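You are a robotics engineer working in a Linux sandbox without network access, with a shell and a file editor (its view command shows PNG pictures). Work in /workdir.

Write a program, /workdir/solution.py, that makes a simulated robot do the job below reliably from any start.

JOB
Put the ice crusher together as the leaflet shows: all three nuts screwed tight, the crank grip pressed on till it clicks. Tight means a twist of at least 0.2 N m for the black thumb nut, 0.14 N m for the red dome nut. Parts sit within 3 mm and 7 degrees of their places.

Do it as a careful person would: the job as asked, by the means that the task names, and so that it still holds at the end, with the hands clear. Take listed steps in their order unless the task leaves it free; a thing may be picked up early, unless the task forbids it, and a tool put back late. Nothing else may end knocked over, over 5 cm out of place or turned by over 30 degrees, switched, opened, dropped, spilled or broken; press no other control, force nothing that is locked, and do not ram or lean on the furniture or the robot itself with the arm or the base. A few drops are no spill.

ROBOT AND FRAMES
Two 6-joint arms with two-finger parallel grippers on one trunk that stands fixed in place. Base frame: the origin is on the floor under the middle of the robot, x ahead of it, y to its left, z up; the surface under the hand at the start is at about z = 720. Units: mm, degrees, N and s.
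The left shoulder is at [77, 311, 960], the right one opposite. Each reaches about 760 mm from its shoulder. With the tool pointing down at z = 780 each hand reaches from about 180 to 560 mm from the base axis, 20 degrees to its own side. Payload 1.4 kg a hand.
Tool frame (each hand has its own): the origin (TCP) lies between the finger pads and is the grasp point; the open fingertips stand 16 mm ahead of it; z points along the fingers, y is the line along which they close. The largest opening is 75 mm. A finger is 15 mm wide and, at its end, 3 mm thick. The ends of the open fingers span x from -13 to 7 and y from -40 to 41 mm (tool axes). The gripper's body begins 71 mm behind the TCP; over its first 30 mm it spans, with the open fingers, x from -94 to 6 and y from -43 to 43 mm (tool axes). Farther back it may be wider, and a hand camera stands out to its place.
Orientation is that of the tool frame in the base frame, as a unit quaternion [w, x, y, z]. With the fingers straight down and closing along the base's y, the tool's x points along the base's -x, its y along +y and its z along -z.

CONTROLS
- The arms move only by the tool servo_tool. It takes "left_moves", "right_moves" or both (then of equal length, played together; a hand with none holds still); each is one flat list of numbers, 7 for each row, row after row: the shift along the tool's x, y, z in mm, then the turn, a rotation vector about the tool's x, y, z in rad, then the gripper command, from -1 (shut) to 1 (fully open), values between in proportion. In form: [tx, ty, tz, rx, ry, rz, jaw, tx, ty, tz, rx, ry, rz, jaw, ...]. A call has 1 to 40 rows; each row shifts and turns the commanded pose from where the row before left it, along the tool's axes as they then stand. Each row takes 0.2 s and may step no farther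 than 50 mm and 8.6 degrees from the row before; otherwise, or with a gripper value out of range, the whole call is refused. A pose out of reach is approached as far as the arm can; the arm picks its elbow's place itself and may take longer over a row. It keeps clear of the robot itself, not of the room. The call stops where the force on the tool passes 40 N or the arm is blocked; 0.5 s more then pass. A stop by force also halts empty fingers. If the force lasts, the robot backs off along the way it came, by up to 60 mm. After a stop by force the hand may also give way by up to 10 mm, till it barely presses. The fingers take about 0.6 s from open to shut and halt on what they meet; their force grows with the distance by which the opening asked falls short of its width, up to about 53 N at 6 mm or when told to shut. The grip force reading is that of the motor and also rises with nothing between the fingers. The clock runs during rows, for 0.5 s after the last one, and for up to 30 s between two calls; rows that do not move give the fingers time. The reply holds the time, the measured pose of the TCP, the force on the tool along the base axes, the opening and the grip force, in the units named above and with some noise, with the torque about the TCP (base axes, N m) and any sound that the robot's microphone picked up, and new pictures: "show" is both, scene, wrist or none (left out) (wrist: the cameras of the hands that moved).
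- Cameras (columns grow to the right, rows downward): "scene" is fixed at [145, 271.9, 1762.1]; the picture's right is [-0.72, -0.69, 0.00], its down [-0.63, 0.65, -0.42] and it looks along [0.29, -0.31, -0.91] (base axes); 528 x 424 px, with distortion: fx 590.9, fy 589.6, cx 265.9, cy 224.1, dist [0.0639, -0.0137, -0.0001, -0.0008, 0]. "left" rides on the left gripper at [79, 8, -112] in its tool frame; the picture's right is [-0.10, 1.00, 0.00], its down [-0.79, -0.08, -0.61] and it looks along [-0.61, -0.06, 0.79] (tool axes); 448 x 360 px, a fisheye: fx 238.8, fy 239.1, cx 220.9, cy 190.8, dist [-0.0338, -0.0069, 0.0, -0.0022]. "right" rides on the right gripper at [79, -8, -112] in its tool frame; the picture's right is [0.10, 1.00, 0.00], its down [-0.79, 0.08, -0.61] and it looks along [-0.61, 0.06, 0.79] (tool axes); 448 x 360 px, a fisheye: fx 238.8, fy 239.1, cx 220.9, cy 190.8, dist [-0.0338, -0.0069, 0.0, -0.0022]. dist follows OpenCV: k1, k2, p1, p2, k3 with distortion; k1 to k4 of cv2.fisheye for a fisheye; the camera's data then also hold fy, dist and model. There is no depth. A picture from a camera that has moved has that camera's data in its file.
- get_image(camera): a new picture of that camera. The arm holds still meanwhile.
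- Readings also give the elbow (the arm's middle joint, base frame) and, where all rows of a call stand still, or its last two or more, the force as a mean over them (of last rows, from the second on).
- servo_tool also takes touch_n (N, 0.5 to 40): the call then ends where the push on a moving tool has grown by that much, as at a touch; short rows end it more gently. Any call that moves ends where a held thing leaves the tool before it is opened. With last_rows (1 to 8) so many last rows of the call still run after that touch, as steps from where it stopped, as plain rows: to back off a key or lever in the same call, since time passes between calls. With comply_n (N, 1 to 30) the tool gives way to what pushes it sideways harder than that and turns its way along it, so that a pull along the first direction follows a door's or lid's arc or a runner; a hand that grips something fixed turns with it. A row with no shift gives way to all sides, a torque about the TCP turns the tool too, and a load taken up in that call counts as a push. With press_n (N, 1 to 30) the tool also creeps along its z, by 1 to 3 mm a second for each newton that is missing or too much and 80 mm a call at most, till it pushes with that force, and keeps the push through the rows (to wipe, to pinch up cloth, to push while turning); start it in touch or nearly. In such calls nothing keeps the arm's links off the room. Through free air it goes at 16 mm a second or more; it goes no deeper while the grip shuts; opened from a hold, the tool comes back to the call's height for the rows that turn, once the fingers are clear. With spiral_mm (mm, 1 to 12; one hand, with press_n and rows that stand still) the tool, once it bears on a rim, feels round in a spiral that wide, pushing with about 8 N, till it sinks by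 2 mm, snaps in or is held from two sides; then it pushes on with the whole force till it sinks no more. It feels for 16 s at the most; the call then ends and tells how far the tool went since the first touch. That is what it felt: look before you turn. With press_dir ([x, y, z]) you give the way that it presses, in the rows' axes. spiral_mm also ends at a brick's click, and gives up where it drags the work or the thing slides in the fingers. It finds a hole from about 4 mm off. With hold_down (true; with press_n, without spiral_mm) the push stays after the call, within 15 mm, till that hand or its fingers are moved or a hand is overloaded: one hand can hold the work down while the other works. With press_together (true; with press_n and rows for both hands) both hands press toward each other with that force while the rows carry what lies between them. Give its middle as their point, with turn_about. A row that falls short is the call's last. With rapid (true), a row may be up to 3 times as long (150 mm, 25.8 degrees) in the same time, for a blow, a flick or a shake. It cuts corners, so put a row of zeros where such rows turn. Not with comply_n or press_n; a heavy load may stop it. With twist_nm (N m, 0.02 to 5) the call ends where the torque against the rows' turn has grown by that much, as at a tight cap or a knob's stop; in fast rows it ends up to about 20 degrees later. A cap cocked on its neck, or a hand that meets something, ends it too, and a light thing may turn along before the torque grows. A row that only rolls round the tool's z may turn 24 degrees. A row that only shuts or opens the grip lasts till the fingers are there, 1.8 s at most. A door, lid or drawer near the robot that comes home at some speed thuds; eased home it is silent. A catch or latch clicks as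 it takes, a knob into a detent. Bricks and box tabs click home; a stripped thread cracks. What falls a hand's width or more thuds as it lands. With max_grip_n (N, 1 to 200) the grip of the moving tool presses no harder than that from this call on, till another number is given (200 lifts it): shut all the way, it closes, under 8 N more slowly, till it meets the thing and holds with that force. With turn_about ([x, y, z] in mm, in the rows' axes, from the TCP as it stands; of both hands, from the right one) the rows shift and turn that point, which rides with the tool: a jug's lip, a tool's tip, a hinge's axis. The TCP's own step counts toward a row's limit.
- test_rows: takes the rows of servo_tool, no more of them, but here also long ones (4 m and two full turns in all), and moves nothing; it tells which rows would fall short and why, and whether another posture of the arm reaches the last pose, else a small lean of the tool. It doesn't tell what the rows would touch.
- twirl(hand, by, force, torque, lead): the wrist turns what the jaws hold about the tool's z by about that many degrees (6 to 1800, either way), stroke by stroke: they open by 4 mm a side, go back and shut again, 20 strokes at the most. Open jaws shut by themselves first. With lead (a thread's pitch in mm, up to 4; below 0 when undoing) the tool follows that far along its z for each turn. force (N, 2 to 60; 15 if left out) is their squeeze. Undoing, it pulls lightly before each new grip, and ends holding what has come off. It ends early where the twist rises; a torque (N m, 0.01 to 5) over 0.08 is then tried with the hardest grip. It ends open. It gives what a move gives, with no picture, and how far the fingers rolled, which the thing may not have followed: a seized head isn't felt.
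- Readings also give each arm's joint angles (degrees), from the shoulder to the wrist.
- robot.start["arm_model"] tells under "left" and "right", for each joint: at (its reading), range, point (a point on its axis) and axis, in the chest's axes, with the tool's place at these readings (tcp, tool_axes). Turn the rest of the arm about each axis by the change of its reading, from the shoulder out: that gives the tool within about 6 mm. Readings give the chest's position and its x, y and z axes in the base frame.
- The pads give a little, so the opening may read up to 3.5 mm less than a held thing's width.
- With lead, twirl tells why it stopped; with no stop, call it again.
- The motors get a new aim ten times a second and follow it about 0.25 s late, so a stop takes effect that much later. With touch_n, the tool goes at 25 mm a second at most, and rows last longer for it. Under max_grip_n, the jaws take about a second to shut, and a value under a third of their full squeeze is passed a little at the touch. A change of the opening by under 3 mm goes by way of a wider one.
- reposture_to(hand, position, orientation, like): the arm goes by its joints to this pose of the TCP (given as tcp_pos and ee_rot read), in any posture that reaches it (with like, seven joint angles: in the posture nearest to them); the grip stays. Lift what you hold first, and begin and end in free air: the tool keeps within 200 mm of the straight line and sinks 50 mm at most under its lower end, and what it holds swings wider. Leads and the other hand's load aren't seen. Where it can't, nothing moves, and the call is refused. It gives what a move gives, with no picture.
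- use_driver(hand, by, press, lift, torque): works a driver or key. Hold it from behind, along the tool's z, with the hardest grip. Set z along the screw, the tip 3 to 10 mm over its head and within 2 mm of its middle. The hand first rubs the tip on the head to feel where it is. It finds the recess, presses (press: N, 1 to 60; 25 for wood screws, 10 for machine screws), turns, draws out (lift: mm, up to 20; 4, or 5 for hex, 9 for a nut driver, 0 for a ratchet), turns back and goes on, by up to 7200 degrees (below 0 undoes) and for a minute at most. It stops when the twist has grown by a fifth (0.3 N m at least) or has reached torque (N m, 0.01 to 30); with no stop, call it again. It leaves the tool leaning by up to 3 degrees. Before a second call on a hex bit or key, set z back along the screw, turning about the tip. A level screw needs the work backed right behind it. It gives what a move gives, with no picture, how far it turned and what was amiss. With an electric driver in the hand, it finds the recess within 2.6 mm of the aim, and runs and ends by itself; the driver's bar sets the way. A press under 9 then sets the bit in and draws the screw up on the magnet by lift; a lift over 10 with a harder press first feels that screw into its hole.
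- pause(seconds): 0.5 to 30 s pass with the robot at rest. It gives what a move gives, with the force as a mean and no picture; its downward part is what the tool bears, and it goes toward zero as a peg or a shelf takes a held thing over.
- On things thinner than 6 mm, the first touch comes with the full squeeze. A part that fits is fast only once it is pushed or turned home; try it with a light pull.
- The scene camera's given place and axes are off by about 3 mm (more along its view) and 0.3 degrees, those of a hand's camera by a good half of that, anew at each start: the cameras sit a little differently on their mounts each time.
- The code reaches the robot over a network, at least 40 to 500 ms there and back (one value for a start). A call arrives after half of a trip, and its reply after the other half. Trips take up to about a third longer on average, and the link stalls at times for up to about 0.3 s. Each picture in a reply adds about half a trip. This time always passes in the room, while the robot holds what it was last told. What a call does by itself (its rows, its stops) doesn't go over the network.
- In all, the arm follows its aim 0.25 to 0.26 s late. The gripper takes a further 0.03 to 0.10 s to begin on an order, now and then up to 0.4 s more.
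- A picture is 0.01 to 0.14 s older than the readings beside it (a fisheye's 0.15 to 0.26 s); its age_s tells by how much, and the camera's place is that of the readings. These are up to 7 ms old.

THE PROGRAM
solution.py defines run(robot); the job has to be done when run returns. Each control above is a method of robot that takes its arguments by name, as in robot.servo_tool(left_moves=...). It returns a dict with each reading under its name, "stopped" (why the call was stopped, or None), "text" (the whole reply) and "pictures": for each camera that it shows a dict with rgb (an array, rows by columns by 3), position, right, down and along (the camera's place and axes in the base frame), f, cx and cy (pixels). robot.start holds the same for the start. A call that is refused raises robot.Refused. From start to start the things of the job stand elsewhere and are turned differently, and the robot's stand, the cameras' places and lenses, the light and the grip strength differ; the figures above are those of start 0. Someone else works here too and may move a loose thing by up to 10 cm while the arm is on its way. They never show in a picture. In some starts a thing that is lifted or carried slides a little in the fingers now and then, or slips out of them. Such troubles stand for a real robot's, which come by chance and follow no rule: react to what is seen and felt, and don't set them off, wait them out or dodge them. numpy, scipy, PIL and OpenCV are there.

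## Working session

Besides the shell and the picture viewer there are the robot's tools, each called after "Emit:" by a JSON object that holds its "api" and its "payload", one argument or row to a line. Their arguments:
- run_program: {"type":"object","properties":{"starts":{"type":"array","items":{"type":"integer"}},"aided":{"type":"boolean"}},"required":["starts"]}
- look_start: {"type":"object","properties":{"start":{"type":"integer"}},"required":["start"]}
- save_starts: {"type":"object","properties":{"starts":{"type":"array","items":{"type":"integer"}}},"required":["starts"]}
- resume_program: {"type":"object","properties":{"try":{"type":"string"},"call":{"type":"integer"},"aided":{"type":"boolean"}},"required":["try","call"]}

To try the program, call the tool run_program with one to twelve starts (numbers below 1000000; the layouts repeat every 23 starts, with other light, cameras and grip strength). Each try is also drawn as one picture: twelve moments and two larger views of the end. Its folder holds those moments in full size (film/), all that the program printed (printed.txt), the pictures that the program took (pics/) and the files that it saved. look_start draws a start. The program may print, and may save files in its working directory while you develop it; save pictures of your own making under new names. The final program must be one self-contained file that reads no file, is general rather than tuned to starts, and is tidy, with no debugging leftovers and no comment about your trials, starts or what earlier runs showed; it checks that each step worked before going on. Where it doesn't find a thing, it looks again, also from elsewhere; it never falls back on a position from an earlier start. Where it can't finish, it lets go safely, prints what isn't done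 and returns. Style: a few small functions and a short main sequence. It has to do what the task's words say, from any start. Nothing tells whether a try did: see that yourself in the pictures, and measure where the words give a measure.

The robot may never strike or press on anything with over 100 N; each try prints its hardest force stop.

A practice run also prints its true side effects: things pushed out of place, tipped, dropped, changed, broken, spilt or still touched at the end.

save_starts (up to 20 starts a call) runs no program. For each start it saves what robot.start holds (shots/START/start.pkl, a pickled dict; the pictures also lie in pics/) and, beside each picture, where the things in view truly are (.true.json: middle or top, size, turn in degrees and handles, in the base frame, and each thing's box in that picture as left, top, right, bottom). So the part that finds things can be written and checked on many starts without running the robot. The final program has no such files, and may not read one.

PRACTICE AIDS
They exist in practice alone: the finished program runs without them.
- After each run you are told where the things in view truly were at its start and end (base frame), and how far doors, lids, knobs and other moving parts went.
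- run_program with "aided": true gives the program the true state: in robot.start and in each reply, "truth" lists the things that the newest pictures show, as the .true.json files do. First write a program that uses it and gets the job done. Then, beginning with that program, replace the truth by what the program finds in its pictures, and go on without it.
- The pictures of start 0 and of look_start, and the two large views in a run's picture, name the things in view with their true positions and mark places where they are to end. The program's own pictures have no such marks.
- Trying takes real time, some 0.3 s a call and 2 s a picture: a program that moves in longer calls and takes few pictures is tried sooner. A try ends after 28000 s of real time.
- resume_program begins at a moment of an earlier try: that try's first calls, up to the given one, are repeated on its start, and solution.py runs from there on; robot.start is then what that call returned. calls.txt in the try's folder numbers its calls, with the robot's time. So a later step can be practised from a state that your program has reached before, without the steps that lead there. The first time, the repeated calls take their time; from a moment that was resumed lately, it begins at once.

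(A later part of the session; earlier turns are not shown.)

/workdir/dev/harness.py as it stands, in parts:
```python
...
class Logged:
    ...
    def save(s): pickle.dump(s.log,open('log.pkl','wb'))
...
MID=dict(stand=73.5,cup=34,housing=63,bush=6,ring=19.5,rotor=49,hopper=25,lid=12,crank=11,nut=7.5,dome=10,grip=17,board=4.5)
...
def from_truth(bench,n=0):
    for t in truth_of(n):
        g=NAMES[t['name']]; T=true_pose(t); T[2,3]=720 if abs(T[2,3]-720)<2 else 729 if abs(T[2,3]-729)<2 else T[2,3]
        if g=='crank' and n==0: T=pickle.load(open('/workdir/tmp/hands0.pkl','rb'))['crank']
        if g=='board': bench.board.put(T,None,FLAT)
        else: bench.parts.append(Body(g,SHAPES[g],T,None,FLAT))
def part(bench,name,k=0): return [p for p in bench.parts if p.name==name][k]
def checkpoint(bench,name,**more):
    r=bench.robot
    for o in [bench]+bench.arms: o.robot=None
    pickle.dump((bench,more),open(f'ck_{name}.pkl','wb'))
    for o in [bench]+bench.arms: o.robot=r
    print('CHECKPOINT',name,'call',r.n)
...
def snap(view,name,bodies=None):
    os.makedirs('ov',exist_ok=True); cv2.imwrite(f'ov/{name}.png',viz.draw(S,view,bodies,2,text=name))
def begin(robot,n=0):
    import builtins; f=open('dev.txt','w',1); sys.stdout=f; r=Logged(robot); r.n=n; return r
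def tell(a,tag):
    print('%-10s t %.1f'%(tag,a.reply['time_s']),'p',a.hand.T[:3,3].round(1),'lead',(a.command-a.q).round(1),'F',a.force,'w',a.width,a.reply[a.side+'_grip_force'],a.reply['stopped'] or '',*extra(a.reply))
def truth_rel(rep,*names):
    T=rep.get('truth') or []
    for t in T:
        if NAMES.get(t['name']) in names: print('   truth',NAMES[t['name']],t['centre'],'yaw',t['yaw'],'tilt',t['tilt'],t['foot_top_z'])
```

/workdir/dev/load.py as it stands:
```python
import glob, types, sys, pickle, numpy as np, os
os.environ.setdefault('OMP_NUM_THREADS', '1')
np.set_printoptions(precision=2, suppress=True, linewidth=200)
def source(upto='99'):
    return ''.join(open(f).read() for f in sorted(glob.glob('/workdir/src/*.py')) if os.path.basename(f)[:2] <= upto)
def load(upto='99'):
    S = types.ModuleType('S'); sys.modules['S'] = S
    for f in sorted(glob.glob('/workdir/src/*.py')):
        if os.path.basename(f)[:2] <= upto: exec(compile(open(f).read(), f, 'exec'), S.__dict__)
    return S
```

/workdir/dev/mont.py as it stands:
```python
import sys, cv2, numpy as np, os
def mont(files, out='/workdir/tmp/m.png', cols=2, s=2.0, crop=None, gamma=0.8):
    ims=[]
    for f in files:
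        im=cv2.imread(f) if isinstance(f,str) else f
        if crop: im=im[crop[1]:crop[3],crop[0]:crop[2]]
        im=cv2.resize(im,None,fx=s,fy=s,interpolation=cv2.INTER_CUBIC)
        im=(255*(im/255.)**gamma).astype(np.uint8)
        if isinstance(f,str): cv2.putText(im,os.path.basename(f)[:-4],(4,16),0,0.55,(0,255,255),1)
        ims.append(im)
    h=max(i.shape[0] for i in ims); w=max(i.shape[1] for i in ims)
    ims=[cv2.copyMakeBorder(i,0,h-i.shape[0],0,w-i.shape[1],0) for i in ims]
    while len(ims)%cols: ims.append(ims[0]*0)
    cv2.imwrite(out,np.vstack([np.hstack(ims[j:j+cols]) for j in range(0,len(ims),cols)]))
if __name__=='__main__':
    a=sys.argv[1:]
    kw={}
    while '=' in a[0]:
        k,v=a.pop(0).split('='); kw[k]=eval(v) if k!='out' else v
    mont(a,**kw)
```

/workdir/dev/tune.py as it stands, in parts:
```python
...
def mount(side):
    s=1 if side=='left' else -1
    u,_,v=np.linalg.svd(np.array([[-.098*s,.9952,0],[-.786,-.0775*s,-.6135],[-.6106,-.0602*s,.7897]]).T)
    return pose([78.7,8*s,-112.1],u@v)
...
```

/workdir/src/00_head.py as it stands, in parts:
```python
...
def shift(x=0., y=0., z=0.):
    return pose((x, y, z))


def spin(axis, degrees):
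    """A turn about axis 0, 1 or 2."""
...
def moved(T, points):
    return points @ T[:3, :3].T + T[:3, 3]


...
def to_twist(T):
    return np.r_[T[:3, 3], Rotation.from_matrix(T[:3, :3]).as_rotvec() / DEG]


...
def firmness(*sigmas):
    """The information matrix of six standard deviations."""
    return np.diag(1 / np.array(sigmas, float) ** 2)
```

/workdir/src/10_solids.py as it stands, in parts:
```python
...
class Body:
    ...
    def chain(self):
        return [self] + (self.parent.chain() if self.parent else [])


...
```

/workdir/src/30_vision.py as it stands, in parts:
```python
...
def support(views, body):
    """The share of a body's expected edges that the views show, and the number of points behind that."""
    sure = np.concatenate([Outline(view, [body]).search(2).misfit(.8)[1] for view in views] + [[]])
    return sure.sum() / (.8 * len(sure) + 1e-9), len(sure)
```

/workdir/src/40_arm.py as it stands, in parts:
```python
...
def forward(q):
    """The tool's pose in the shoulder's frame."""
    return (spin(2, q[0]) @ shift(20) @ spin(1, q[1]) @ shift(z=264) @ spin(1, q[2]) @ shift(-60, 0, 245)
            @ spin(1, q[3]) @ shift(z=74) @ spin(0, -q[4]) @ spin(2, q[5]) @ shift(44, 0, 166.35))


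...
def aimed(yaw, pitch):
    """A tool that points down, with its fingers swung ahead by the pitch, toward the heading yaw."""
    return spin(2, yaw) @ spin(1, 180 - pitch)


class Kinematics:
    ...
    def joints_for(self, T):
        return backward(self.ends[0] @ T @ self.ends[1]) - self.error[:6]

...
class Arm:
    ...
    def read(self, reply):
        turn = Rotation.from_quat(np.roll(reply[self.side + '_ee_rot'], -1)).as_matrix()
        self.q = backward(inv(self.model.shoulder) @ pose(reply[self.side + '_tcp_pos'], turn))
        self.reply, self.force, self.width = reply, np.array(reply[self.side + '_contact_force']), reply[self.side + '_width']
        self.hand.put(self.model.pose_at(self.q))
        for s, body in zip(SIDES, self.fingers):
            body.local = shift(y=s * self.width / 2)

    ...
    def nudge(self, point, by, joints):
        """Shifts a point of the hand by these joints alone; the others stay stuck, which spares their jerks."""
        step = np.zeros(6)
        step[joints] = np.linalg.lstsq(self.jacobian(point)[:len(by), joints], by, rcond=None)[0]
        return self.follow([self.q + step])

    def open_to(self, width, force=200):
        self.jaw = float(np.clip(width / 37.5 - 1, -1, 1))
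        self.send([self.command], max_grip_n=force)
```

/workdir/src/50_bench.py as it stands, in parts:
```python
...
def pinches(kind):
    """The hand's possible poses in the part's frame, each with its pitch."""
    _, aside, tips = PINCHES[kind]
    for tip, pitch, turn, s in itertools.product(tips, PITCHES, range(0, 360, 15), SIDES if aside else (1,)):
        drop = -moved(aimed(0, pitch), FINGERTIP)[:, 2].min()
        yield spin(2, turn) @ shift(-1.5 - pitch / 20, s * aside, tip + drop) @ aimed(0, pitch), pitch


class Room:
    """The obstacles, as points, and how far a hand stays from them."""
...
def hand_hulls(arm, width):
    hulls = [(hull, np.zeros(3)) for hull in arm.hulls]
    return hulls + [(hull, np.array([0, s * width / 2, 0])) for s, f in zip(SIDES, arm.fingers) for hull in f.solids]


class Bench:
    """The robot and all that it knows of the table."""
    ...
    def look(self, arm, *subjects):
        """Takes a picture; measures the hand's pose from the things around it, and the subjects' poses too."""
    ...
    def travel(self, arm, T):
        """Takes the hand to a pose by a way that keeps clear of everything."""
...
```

```bash
cd /workdir; cat > src/60_plan.py <<'E'
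# ---------------------------------------------------------------- choosing a hand and a pinch

HOVER = 45


def raised(T, by):
    return shift(z=by) @ T


def opening(kind):
    return min(75, PINCHES[kind][0] + 26)


class Chooser:
    """Rates poses of a hand by how well they are reached and how clear of things they are."""

    def __init__(self, bench, part):
        self.room, self.known = Room(bench, [b for b in bench.parts if part in b.chain()]), {}

    def cost(self, arm, T, width, heights):
        key = arm.side, width, heights, *T[:3].round(1).ravel()
        if key not in self.known:
            self.known[key] = self.rate(arm, T, width, heights)
        return self.known[key]

    def rate(self, arm, T, width, heights):
        joints = [arm.model.joints_for(raised(T, h)) for h in (heights[0], heights[-1])]
        free = min(map(leeway, joints))
        if free < 0:
            return np.inf
        hulls = hand_hulls(arm, width)
        gap = min(self.room.gap(hulls, raised(T, h), 12) for h in heights)
        return np.inf if gap < 2.5 else 12 / (free + 3) + 12 / gap + abs(joints[0][4:]).sum() / 60


def choose(bench, part, goals, heights):
    """The best (arm, pinch, goal) by which one pinch takes the part to one of the goals; None if there is none."""
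    chooser, best, width = Chooser(bench, part), (np.inf, None), PINCHES[part.name][0]
    for arm, (pinch, pitch) in itertools.product(bench.arms, pinches(part.name)):
        cost = abs(pitch - 15) / 25 + chooser.cost(arm, part.T @ pinch, opening(part.name), (0, 20, HOVER))
        for goal in goals if cost < best[0] else ():
            total = cost + chooser.cost(arm, goal @ pinch, min(75, width + 10), heights)
            if total < best[0]:
                best = total, (arm, pinch, goal)
    return best[1]


def turned(T, step=15):
    return [T @ spin(2, turn) for turn in range(0, 360, step)]


E
cat > dev/exp.py <<'E'
from harness import *
IN_HAND=firmness(1.5,1.5,1.,2,2,2)
def pick(b,arm,p,G,force=200):
    arm.jaw=opening(p.name)/37.5-1
    b.travel(arm,raised(p.T@G,HOVER)); tell(arm,'hover')
    v=b.look(arm,p); snap(v,p.name+'_hover'); print('   part moved',to_twist(inv(p.belief)@p.local),'hand',to_twist(inv(arm.hand.belief)@arm.hand.local))
    arm.go(raised(p.T@G,10),12); tell(arm,'near')
    v=b.look(arm,p); print('   part moved',to_twist(inv(p.belief)@p.local),'hand',to_twist(inv(arm.hand.belief)@arm.hand.local))
    arm.go(p.T@G,6); tell(arm,'at'); print('   off',to_twist(inv(p.T@G)@arm.hand.T))
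    v=b.look(arm,p); snap(v,p.name+'_at'); print('   off',to_twist(inv(p.T@G)@arm.hand.T))
    arm.open_to(0,force); tell(arm,'shut')
    L=inv(arm.hand.T)@p.T; c=(inv(arm.hand.T)@p.T@G)[1,3]; L=shift(y=-c)@L
    p.put(L,arm.hand,IN_HAND); arm.load=p
    arm.go(raised(arm.hand.T,HOVER),12); tell(arm,'lifted')
    v=b.look(arm,p); snap(v,p.name+'_held'); print('   in hand',to_twist(inv(p.belief)@p.local),support([v],p))
def aim(b,arm,p,goal,h,stand):
    return raised(stand.T@goal,h)@inv(p.local)
def off(p,goal,stand): return to_twist(inv(stand.T@goal)@p.T)
def align(b,arm,p,goal,stand,tol=.7,n=4):
    for k in range(n):
        e=p.T[:3,3]-(stand.T@goal)[:3,3]; print('   align',e)
        if np.hypot(*e[:2])<tol: break
        arm.nudge(p.T[:3,3],-e[:2],[3,4])
def seen(b,arm,p,goal,stand,name):
    v=b.look(arm,stand,p); snap(v,name); print('   look',name,'off',off(p,goal,stand),'in hand',to_twist(inv(p.belief)@p.local),'stand',stand.T[:2,3],'hand',to_twist(inv(arm.hand.belief)@arm.hand.local)); truth_rel(b.robot.log[-1]['rep'],p.name,'stand'); print('   est',moved(p.T,np.array([0,0,MID[p.name]])))
def down_dir(arm): 
    return [float(x) for x in -arm.hand.T[2,:3]]
def resync(arm):
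    T=arm.model.shoulder@forward(arm.q); x,y,z,w=Rotation.from_matrix(T[:3,:3]).as_quat(); q=arm.q
    arm.read(arm.robot.reposture_to(hand=arm.side,position=T[:3,3].tolist(),orientation=[w,x,y,z])); arm.command=q
def release(b,arm,p,stand,up=50):
    arm.open_to(min(75,PINCHES[p.name][0]+12)); p.put(inv(stand.T)@p.T,stand,firmness(1,1,2,1,1,2)); arm.load=None
    arm.go(raised(arm.hand.T,up),12); tell(arm,'away')
def park(b,arm): b.travel(arm,shift(300,380*arm.sign,960)@aimed(0,10))
def calibrate(b):
    for arm in b.arms:
        views=[]
        for p,yaw,pitch in (((450,130*arm.sign,960),-25*arm.sign,15),((400,220*arm.sign,900),-10*arm.sign,0)):
            b.travel(arm,shift(*p)@aimed(yaw,pitch)); v=b.look(arm); print(arm.side,to_twist(inv(arm.hand.belief)@arm.hand.local),support([v],b.board))
            fit([v],[arm.camera],arm.fingers,(4,2)); print('  mount',arm.camera.local[:3,3]-arm.mount[:3,3])
        park(b,arm)
E
cat > solution.py <<'E'
import sys; sys.path.insert(0,'/workdir/dev')
from exp import *
def run(robot):
    robot=begin(robot); b=Bench(robot); from_truth(b); st=part(b,'stand')
    try:
        calibrate(b); checkpoint(b,'cal')
        p=part(b,'cup'); t=time.time(); arm,G,goal=choose(b,p,turned(st.T@shift(z=13.7)),(0,20)); print(arm.side,G.round(2),time.time()-t); goal=inv(st.T)@goal
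        pick(b,arm,p,G)
        b.travel(arm,aim(b,arm,p,goal,25,st)); tell(arm,'over'); seen(b,arm,p,goal,st,'cup_over')
        arm.go(aim(b,arm,p,goal,11,st),6); seen(b,arm,p,goal,st,'cup_near'); align(b,arm,p,goal,st); seen(b,arm,p,goal,st,'cup_al')
        arm.go(aim(b,arm,p,goal,-3,st),4); tell(arm,'down'); seen(b,arm,p,goal,st,'cup_in')
        release(b,arm,p,st); seen(b,arm,p,goal,st,'cup_left'); checkpoint(b,'cup')
        p=part(b,'housing'); arm,G,goal=choose(b,p,turned(st.T@shift(z=88.7),180),(0,20,50)); print(arm.side,G.round(2)); goal=inv(st.T)@goal
        pick(b,arm,p,G)
        b.travel(arm,aim(b,arm,p,goal,50,st)); tell(arm,'over'); seen(b,arm,p,goal,st,'h_over')
        arm.go(aim(b,arm,p,goal,40,st),6); seen(b,arm,p,goal,st,'h_near'); align(b,arm,p,goal,st); seen(b,arm,p,goal,st,'h_al'); checkpoint(b,'housing_over',goal=goal)
    finally: robot.save()
E
```

```text
(no output)
```

Emit:
{"api": "run_program", "payload": {
  "starts": [0],
  "aided": true
}}

```text
start 0: the program ran to its end; ended at 90 s after 49 calls; force stops 0; side effects: mill body is still touched; picture: runs/008_start0/film.png
truly, at the start (base frame, mm): crusher stand middle [482.0, 14.0, 803.0], turned -90.0 degrees; steel catch cup middle [540.0, 184.0, 763.0], turned 3.0 degrees; red mill housing middle [467.0, 259.0, 792.0], turned 0.0 degrees; brass bush middle [618.0, 175.0, 726.0], turned -36.0 degrees; toothed ring middle [326.0, 73.0, 748.0], turned 4.0 degrees; toothed rotor middle [596.0, 11.0, 769.0], turned -100.0 degrees; white hopper middle [467.0, -231.0, 754.0], turned 0.0 degrees; blue hopper lid middle [347.0, -151.0, 741.0], turned 180.0 degrees; crank arm middle [263.0, -52.0, 738.0], turned 124.0 degrees; black thumb nut middle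 [333.0, -17.0, 736.0], turned -151.0 degrees; black thumb nut middle [427.0, 160.0, 736.0], turned 49.0 degrees; red dome nut middle [236.0, -173.0, 730.0], turned 64.0 degrees; black crank grip middle [587.0, 120.0, 737.0], turned -174.0 degrees; crusher parts board middle [422.0, 14.0, 724.0], turned -90.0 degrees; teal t-shirt middle [490.0, 478.0, 734.0]; folded teal t-shirt middle [402.0, -485.0, 749.0], turned 1.0 degrees
truly, at the end (base frame, mm): crusher stand middle [482.0, 14.0, 803.0], turned -90.0 degrees; steel catch cup middle [482.0, 14.0, 779.0], turned 1.0 degrees; red mill housing middle [481.0, 13.0, 918.0], turned -90.0 degrees; brass bush middle [618.0, 175.0, 726.0], turned -36.0 degrees; toothed ring middle [326.0, 73.0, 748.0], turned 4.0 degrees; toothed rotor middle [596.0, 11.0, 769.0], turned -100.0 degrees; white hopper middle [467.0, -231.0, 754.0], turned 0.0 degrees; blue hopper lid middle [347.0, -151.0, 741.0], turned 180.0 degrees; crank arm middle [263.0, -52.0, 738.0], turned 124.0 degrees; black thumb nut middle [333.0, -17.0, 736.0], turned -151.0 degrees; black thumb nut middle [427.0, 160.0, 736.0], turned 49.0 degrees; red dome nut middle [236.0, -173.0, 730.0], turned 64.0 degrees; black crank grip middle [587.0, 120.0, 737.0], turned -174.0 degrees; crusher parts board middle [422.0, 14.0, 724.0], turned -90.0 degrees; folded teal t-shirt middle [402.0, -485.0, 749.0], turned 1.0 degrees; folded teal t-shirt middle [397.0, -467.0, 729.0], turned -1.0 degrees
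```

```bash
cd /workdir; cat runs/008_start0/dev.txt
```

```text
left [ 1.54 -1.32 -2.24 -2.15 -0.4   0.75] (np.float64(0.6832042487346961), 128)
  mount [1.98 0.44 0.18]
left [-2.51 -0.73  0.06 -0.12  0.03  0.05] (np.float64(0.6781593246695535), 119)
  mount [2.03 0.41 0.29]
right [ 4.26 -7.64  4.84  0.96  4.14  1.45] (np.float64(0.8919134220278406), 114)
  mount [0.23 1.56 1.58]
right [-1.19  0.39 -1.17  0.29 -0.06 -0.39] (np.float64(0.8197517942962262), 103)
  mount [0.23 1.58 1.53]
CHECKPOINT cal call 10
left [[-0.93  0.26  0.25 -2.17]
 [ 0.25  0.97 -0.07  0.58]
 [-0.26  0.   -0.97 63.82]
 [ 0.    0.    0.    1.  ]] 0.7801337242126465
hover      t 25.2 p [534.4 183.6 834.1] lead [-0.1  1.3 -1.7 -0.4  0.8 -0.6] F [-8.9  2.2 -0.5] w 74.9 0.0  left_mean force: [-8.79, 2.11, -0.53] right_mean force: [3.89, -0.45, 2.58]
   part moved [-0.32  0.1   0.01 -0.01 -0.01  0.  ] hand [ 1.3   0.41  0.73 -0.03 -0.18 -0.19]
near       t 28.2 p [536.4 183.8 802.7] lead [-0.1  1.3  0.5 -0.7  0.7 -0.4] F [0.2 0.1 3.1] w 74.9 0.0  left_mean force: [0.63, 0.15, 2.55] right_mean force: [4.0, -0.02, 2.07]
   part moved [-0.23 -0.17  0.   -0.   -0.01  0.  ] hand [-0.22 -0.15 -0.28 -0.15  0.02 -0.09]
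at         t 30.8 p [537.  185.  793.3] lead [ 0.1  1.4  0.4 -0.7 -0.3  0.6] F [-2.   0.1  3.1] w 74.9 0.2  left_mean force: [-0.49, -0.29, 2.07] right_mean force: [3.88, -0.32, 1.7]
   off [ 0.53  0.53 -0.62  0.08  0.06 -0.21]
   off [ 1.22 -0.42 -0.51 -0.18  0.2  -0.02]
shut       t 33.7 p [536.6 184.7 792.8] lead [ 0.   1.4  0.3 -0.6 -0.4  0.4] F [-5.4  1.1  4.1] w 56.4 52.8  left_mean force: [-3.71, 0.47, 2.72] right_mean force: [3.72, -0.39, 1.91]
lifted     t 35.6 p [533.4 185.2 831. ] lead [ 0.  -1.6 -1.5  0.8 -0.3  0.4] F [-0.2 -0.1 -4. ] w 56.4 53.2  left_mean force: [-0.24, -0.12, -4.37] right_mean force: [3.62, -0.05, 1.6]
   in hand [ 1.86 -0.59  1.47 -0.41 -1.93 -0.  ] (np.float64(0.6543145723878946), 171)
over       t 40.2 p [476.5  16.7 824.3] lead [-0.2  0.9 -1.6  0.7  0.6 -0.5] F [-8.9  6.6 -1.9] w 56.4 53.1  left_mean force: [-9.26, 6.03, -2.11] right_mean force: [3.17, -0.37, 1.6]
   look cup_over off [-2.14  4.64 18.78  0.87  0.95  0.07] in hand [ 1.83 -0.08  1.38  0.02 -1.85 -0.  ] stand [483.   14.1] hand [-1.02  2.    0.87  0.15  0.1  -0.17]
   truth stand [482.0, 14.0, 803.0] yaw -90.0 tilt 0 [729.0, 876.0]
   truth cup [481.0, 18.0, 795.0] yaw 1.0 tilt 3 [759.0, 831.0]
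   est [481.37  18.27 795.47]
   look cup_near off [-0.08  3.13  9.64  0.56  0.32  0.14] in hand [ 1.82  0.05  1.44  0.09 -1.88 -0.  ] stand [483.05  14.03] hand [-0.07  0.87  0.8  -0.23  0.05 -0.06]
   truth stand [482.0, 14.0, 803.0] yaw -90.0 tilt 0 [729.0, 876.0]
   truth cup [483.0, 17.0, 785.0] yaw 1.0 tilt 2 [750.0, 821.0]
   est [483.12  16.86 786.34]
   align [-0.09  3.13  9.64]
   align [-0.13  0.73  6.45]
   align [-0.38  0.12  6.53]
   look cup_al off [-1.33  0.36  5.42  0.07  1.21  0.05] in hand [ 1.09  0.02  0.63  0.19 -0.98  0.  ] stand [483.16  14.03] hand [-0.    0.21  0.36 -0.06  0.02 -0.02]
   truth stand [482.0, 14.0, 803.0] yaw -90.0 tilt 0 [729.0, 876.0]
   truth cup [482.0, 14.0, 782.0] yaw 1.0 tilt 2 [747.0, 817.0]
   est [482.51  14.39 782.12]
down       t 49.4 p [479.3  16.1 808.6] lead [-0.3 -1.   1.3 -1.9  1.  -0.2] F [ 9.  -6.   1.9] w 56.4 52.8  left_mean force: [9.69, -5.36, 1.59] right_mean force: [2.82, -0.4, 1.22]
   look cup_in off [-1.81  0.18  2.58 -0.26  0.96  0.19] in hand [ 0.67  0.06  0.15  0.26 -0.49  0.  ] stand [483.21  14.  ] hand [ 0.31 -0.4  -0.45  0.2   0.05 -0.04]
   truth stand [482.0, 14.0, 803.0] yaw -90.0 tilt 0 [729.0, 876.0]
   truth cup [482.0, 14.0, 780.0] yaw 1.0 tilt 1 [745.0, 814.0]
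   est [481.94  14.38 779.29]
away       t 54.4 p [479.5  16.5 855.8] lead [-0.3 -1.6 -1.2  0.8  0.4 -0.1] F [ 0.5  1.7 -3.8] w 69.6 0.1  left_mean force: [0.01, 0.56, -3.27] right_mean force: [2.61, -0.52, 1.32]
   look cup_left off [-2.3   0.7   2.95  0.13  0.16  0.28] in hand [-0.37 -0.13  0.42  0.48 -0.94  0.  ] stand [482.97  14.15] hand [-0.71  0.24  1.19  0.07  0.04 -0.01]
   truth stand [482.0, 14.0, 803.0] yaw -90.0 tilt 0 [729.0, 876.0]
   truth cup [482.0, 14.0, 779.0] yaw 1.0 tilt 0 [745.0, 813.0]
   est [480.73  14.78 779.64]
CHECKPOINT cup call 31
left [[-0.61 -0.71  0.35 -2.12]
 [-0.61  0.71  0.35 -2.12]
 [-0.5   0.   -0.87 78.06]
 [ 0.    0.    0.    1.  ]]
hover      t 63.0 p [460.9 258.  847.1] lead [-0.2  0.7  0.5  0.4 -0.6  0.7] F [1.  0.  2.2] w 34.6 0.1  left_mean force: [0.6, 0.19, 1.61] right_mean force: [2.32, -0.47, 0.88]
   part moved [ 0.37  0.72 -0.01 -0.   -0.   -0.09] hand [-1.04  1.34 -2.27  0.33  0.03 -0.4 ]
near       t 65.8 p [464.7 258.3 816.7] lead [ 0.   0.9  1.  -1.3 -0.5  1. ] F [ 0.2 -0.2  2.6] w 34.6 0.2  left_mean force: [0.32, -0.25, 2.85] right_mean force: [2.27, -0.4, 1.05]
   part moved [-0.14  0.87 -0.    0.01  0.   -0.02] hand [ 1.35 -0.3  -1.6   0.11  0.06  0.06]
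at         t 68.3 p [464.4 257.4 807.5] lead [ 0.1  1.   0.9 -1.3 -0.5  0.8] F [-0.1 -0.1  2.4] w 34.6 0.0  left_mean force: [0.1, -0.76, 2.88] right_mean force: [2.64, -0.34, 0.98]
   off [ 0.18  0.05 -0.6  -0.07  0.11 -0.07]
   off [ 0.85 -0.77 -0.66 -0.12  0.02  0.15]
shut       t 70.5 p [464.  257.2 807.1] lead [ 0.2  1.   0.8 -1.3 -0.7  0.8] F [ 0.5 -1.1  3.1] w 7.2 53.0  left_mean force: [0.4, -0.92, 3.3] right_mean force: [2.29, -0.16, 0.92]
lifted     t 72.4 p [459.  257.1 846.3] lead [ 0.1 -2.1 -1.3 -0.2 -0.2  0.6] F [-1.3 -0.9 -6.1] w 7.2 53.0  left_mean force: [-0.19, -0.24, -6.19] right_mean force: [2.37, -0.6, 0.77]
   in hand [ 0.77  0.43 -0.21 -0.21 -0.52 -0.32] (np.float64(0.5416165941828308), 521)
over       t 80.3 p [477.8  18.4 939.7] lead [ 0.   0.5  0.5  0.3 -0.4  0.9] F [ 2.8 -2.   2.1] w 7.2 53.1  left_mean force: [1.92, -1.45, 1.84] right_mean force: [1.79, -0.43, 0.83]
   look h_over off [-3.81 -4.06 41.02 -0.92  1.77 -0.76] in hand [-1.91 -2.85 -3.92 -0.49  0.71 -1.43] stand [483.03  14.3 ] hand [-1.16  0.18 -0.64 -0.09  0.05 -0.02]
   truth stand [482.0, 14.0, 803.0] yaw -90.0 tilt 0 [729.0, 876.0]
   truth housing [480.0, 16.0, 921.0] yaw -90.0 tilt 3 [853.0, 988.0]
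   est [479.99  16.25 921.68]
   look h_near off [-0.18 -2.77 37.51 -0.94  1.04  0.21] in hand [-2.1  -2.54 -4.94 -0.9   1.35 -0.87] stand [483.15  14.47] hand [ 0.48 -0.67  0.32  0.06  0.2   0.2 ]
   truth stand [482.0, 14.0, 803.0] yaw -90.0 tilt 0 [729.0, 876.0]
   truth housing [481.0, 13.0, 918.0] yaw -90.0 tilt 1 [853.0, 983.0]
   est [481.45  13.57 918.19]
   align [-2.76  0.19 37.51]
   align [-2.83  0.06 37.7 ]
   align [-2.63  0.26 37.8 ]
   align [-2.73  0.36 37.8 ]
   look h_al off [ 0.07 -2.84 37.37 -1.    0.96  0.37] in hand [-2.05 -2.64 -4.95 -1.01  1.38 -0.82] stand [483.04  14.42] hand [ 0.05 -0.64  0.14  0.22 -0.07 -0.02]
   truth stand [482.0, 14.0, 803.0] yaw -90.0 tilt 0 [729.0, 876.0]
   truth housing [481.0, 13.0, 918.0] yaw -90.0 tilt 1 [853.0, 983.0]
   est [481.34  13.37 918.05]
CHECKPOINT housing_over call 49
```

```bash
cd /workdir; P=runs/008_start0/ov; python3 dev/mont.py cols=2 s=0.88 gamma=1 $P/{cup_left,housing_held,h_over,h_al}.png
```

```text
(no output)
```

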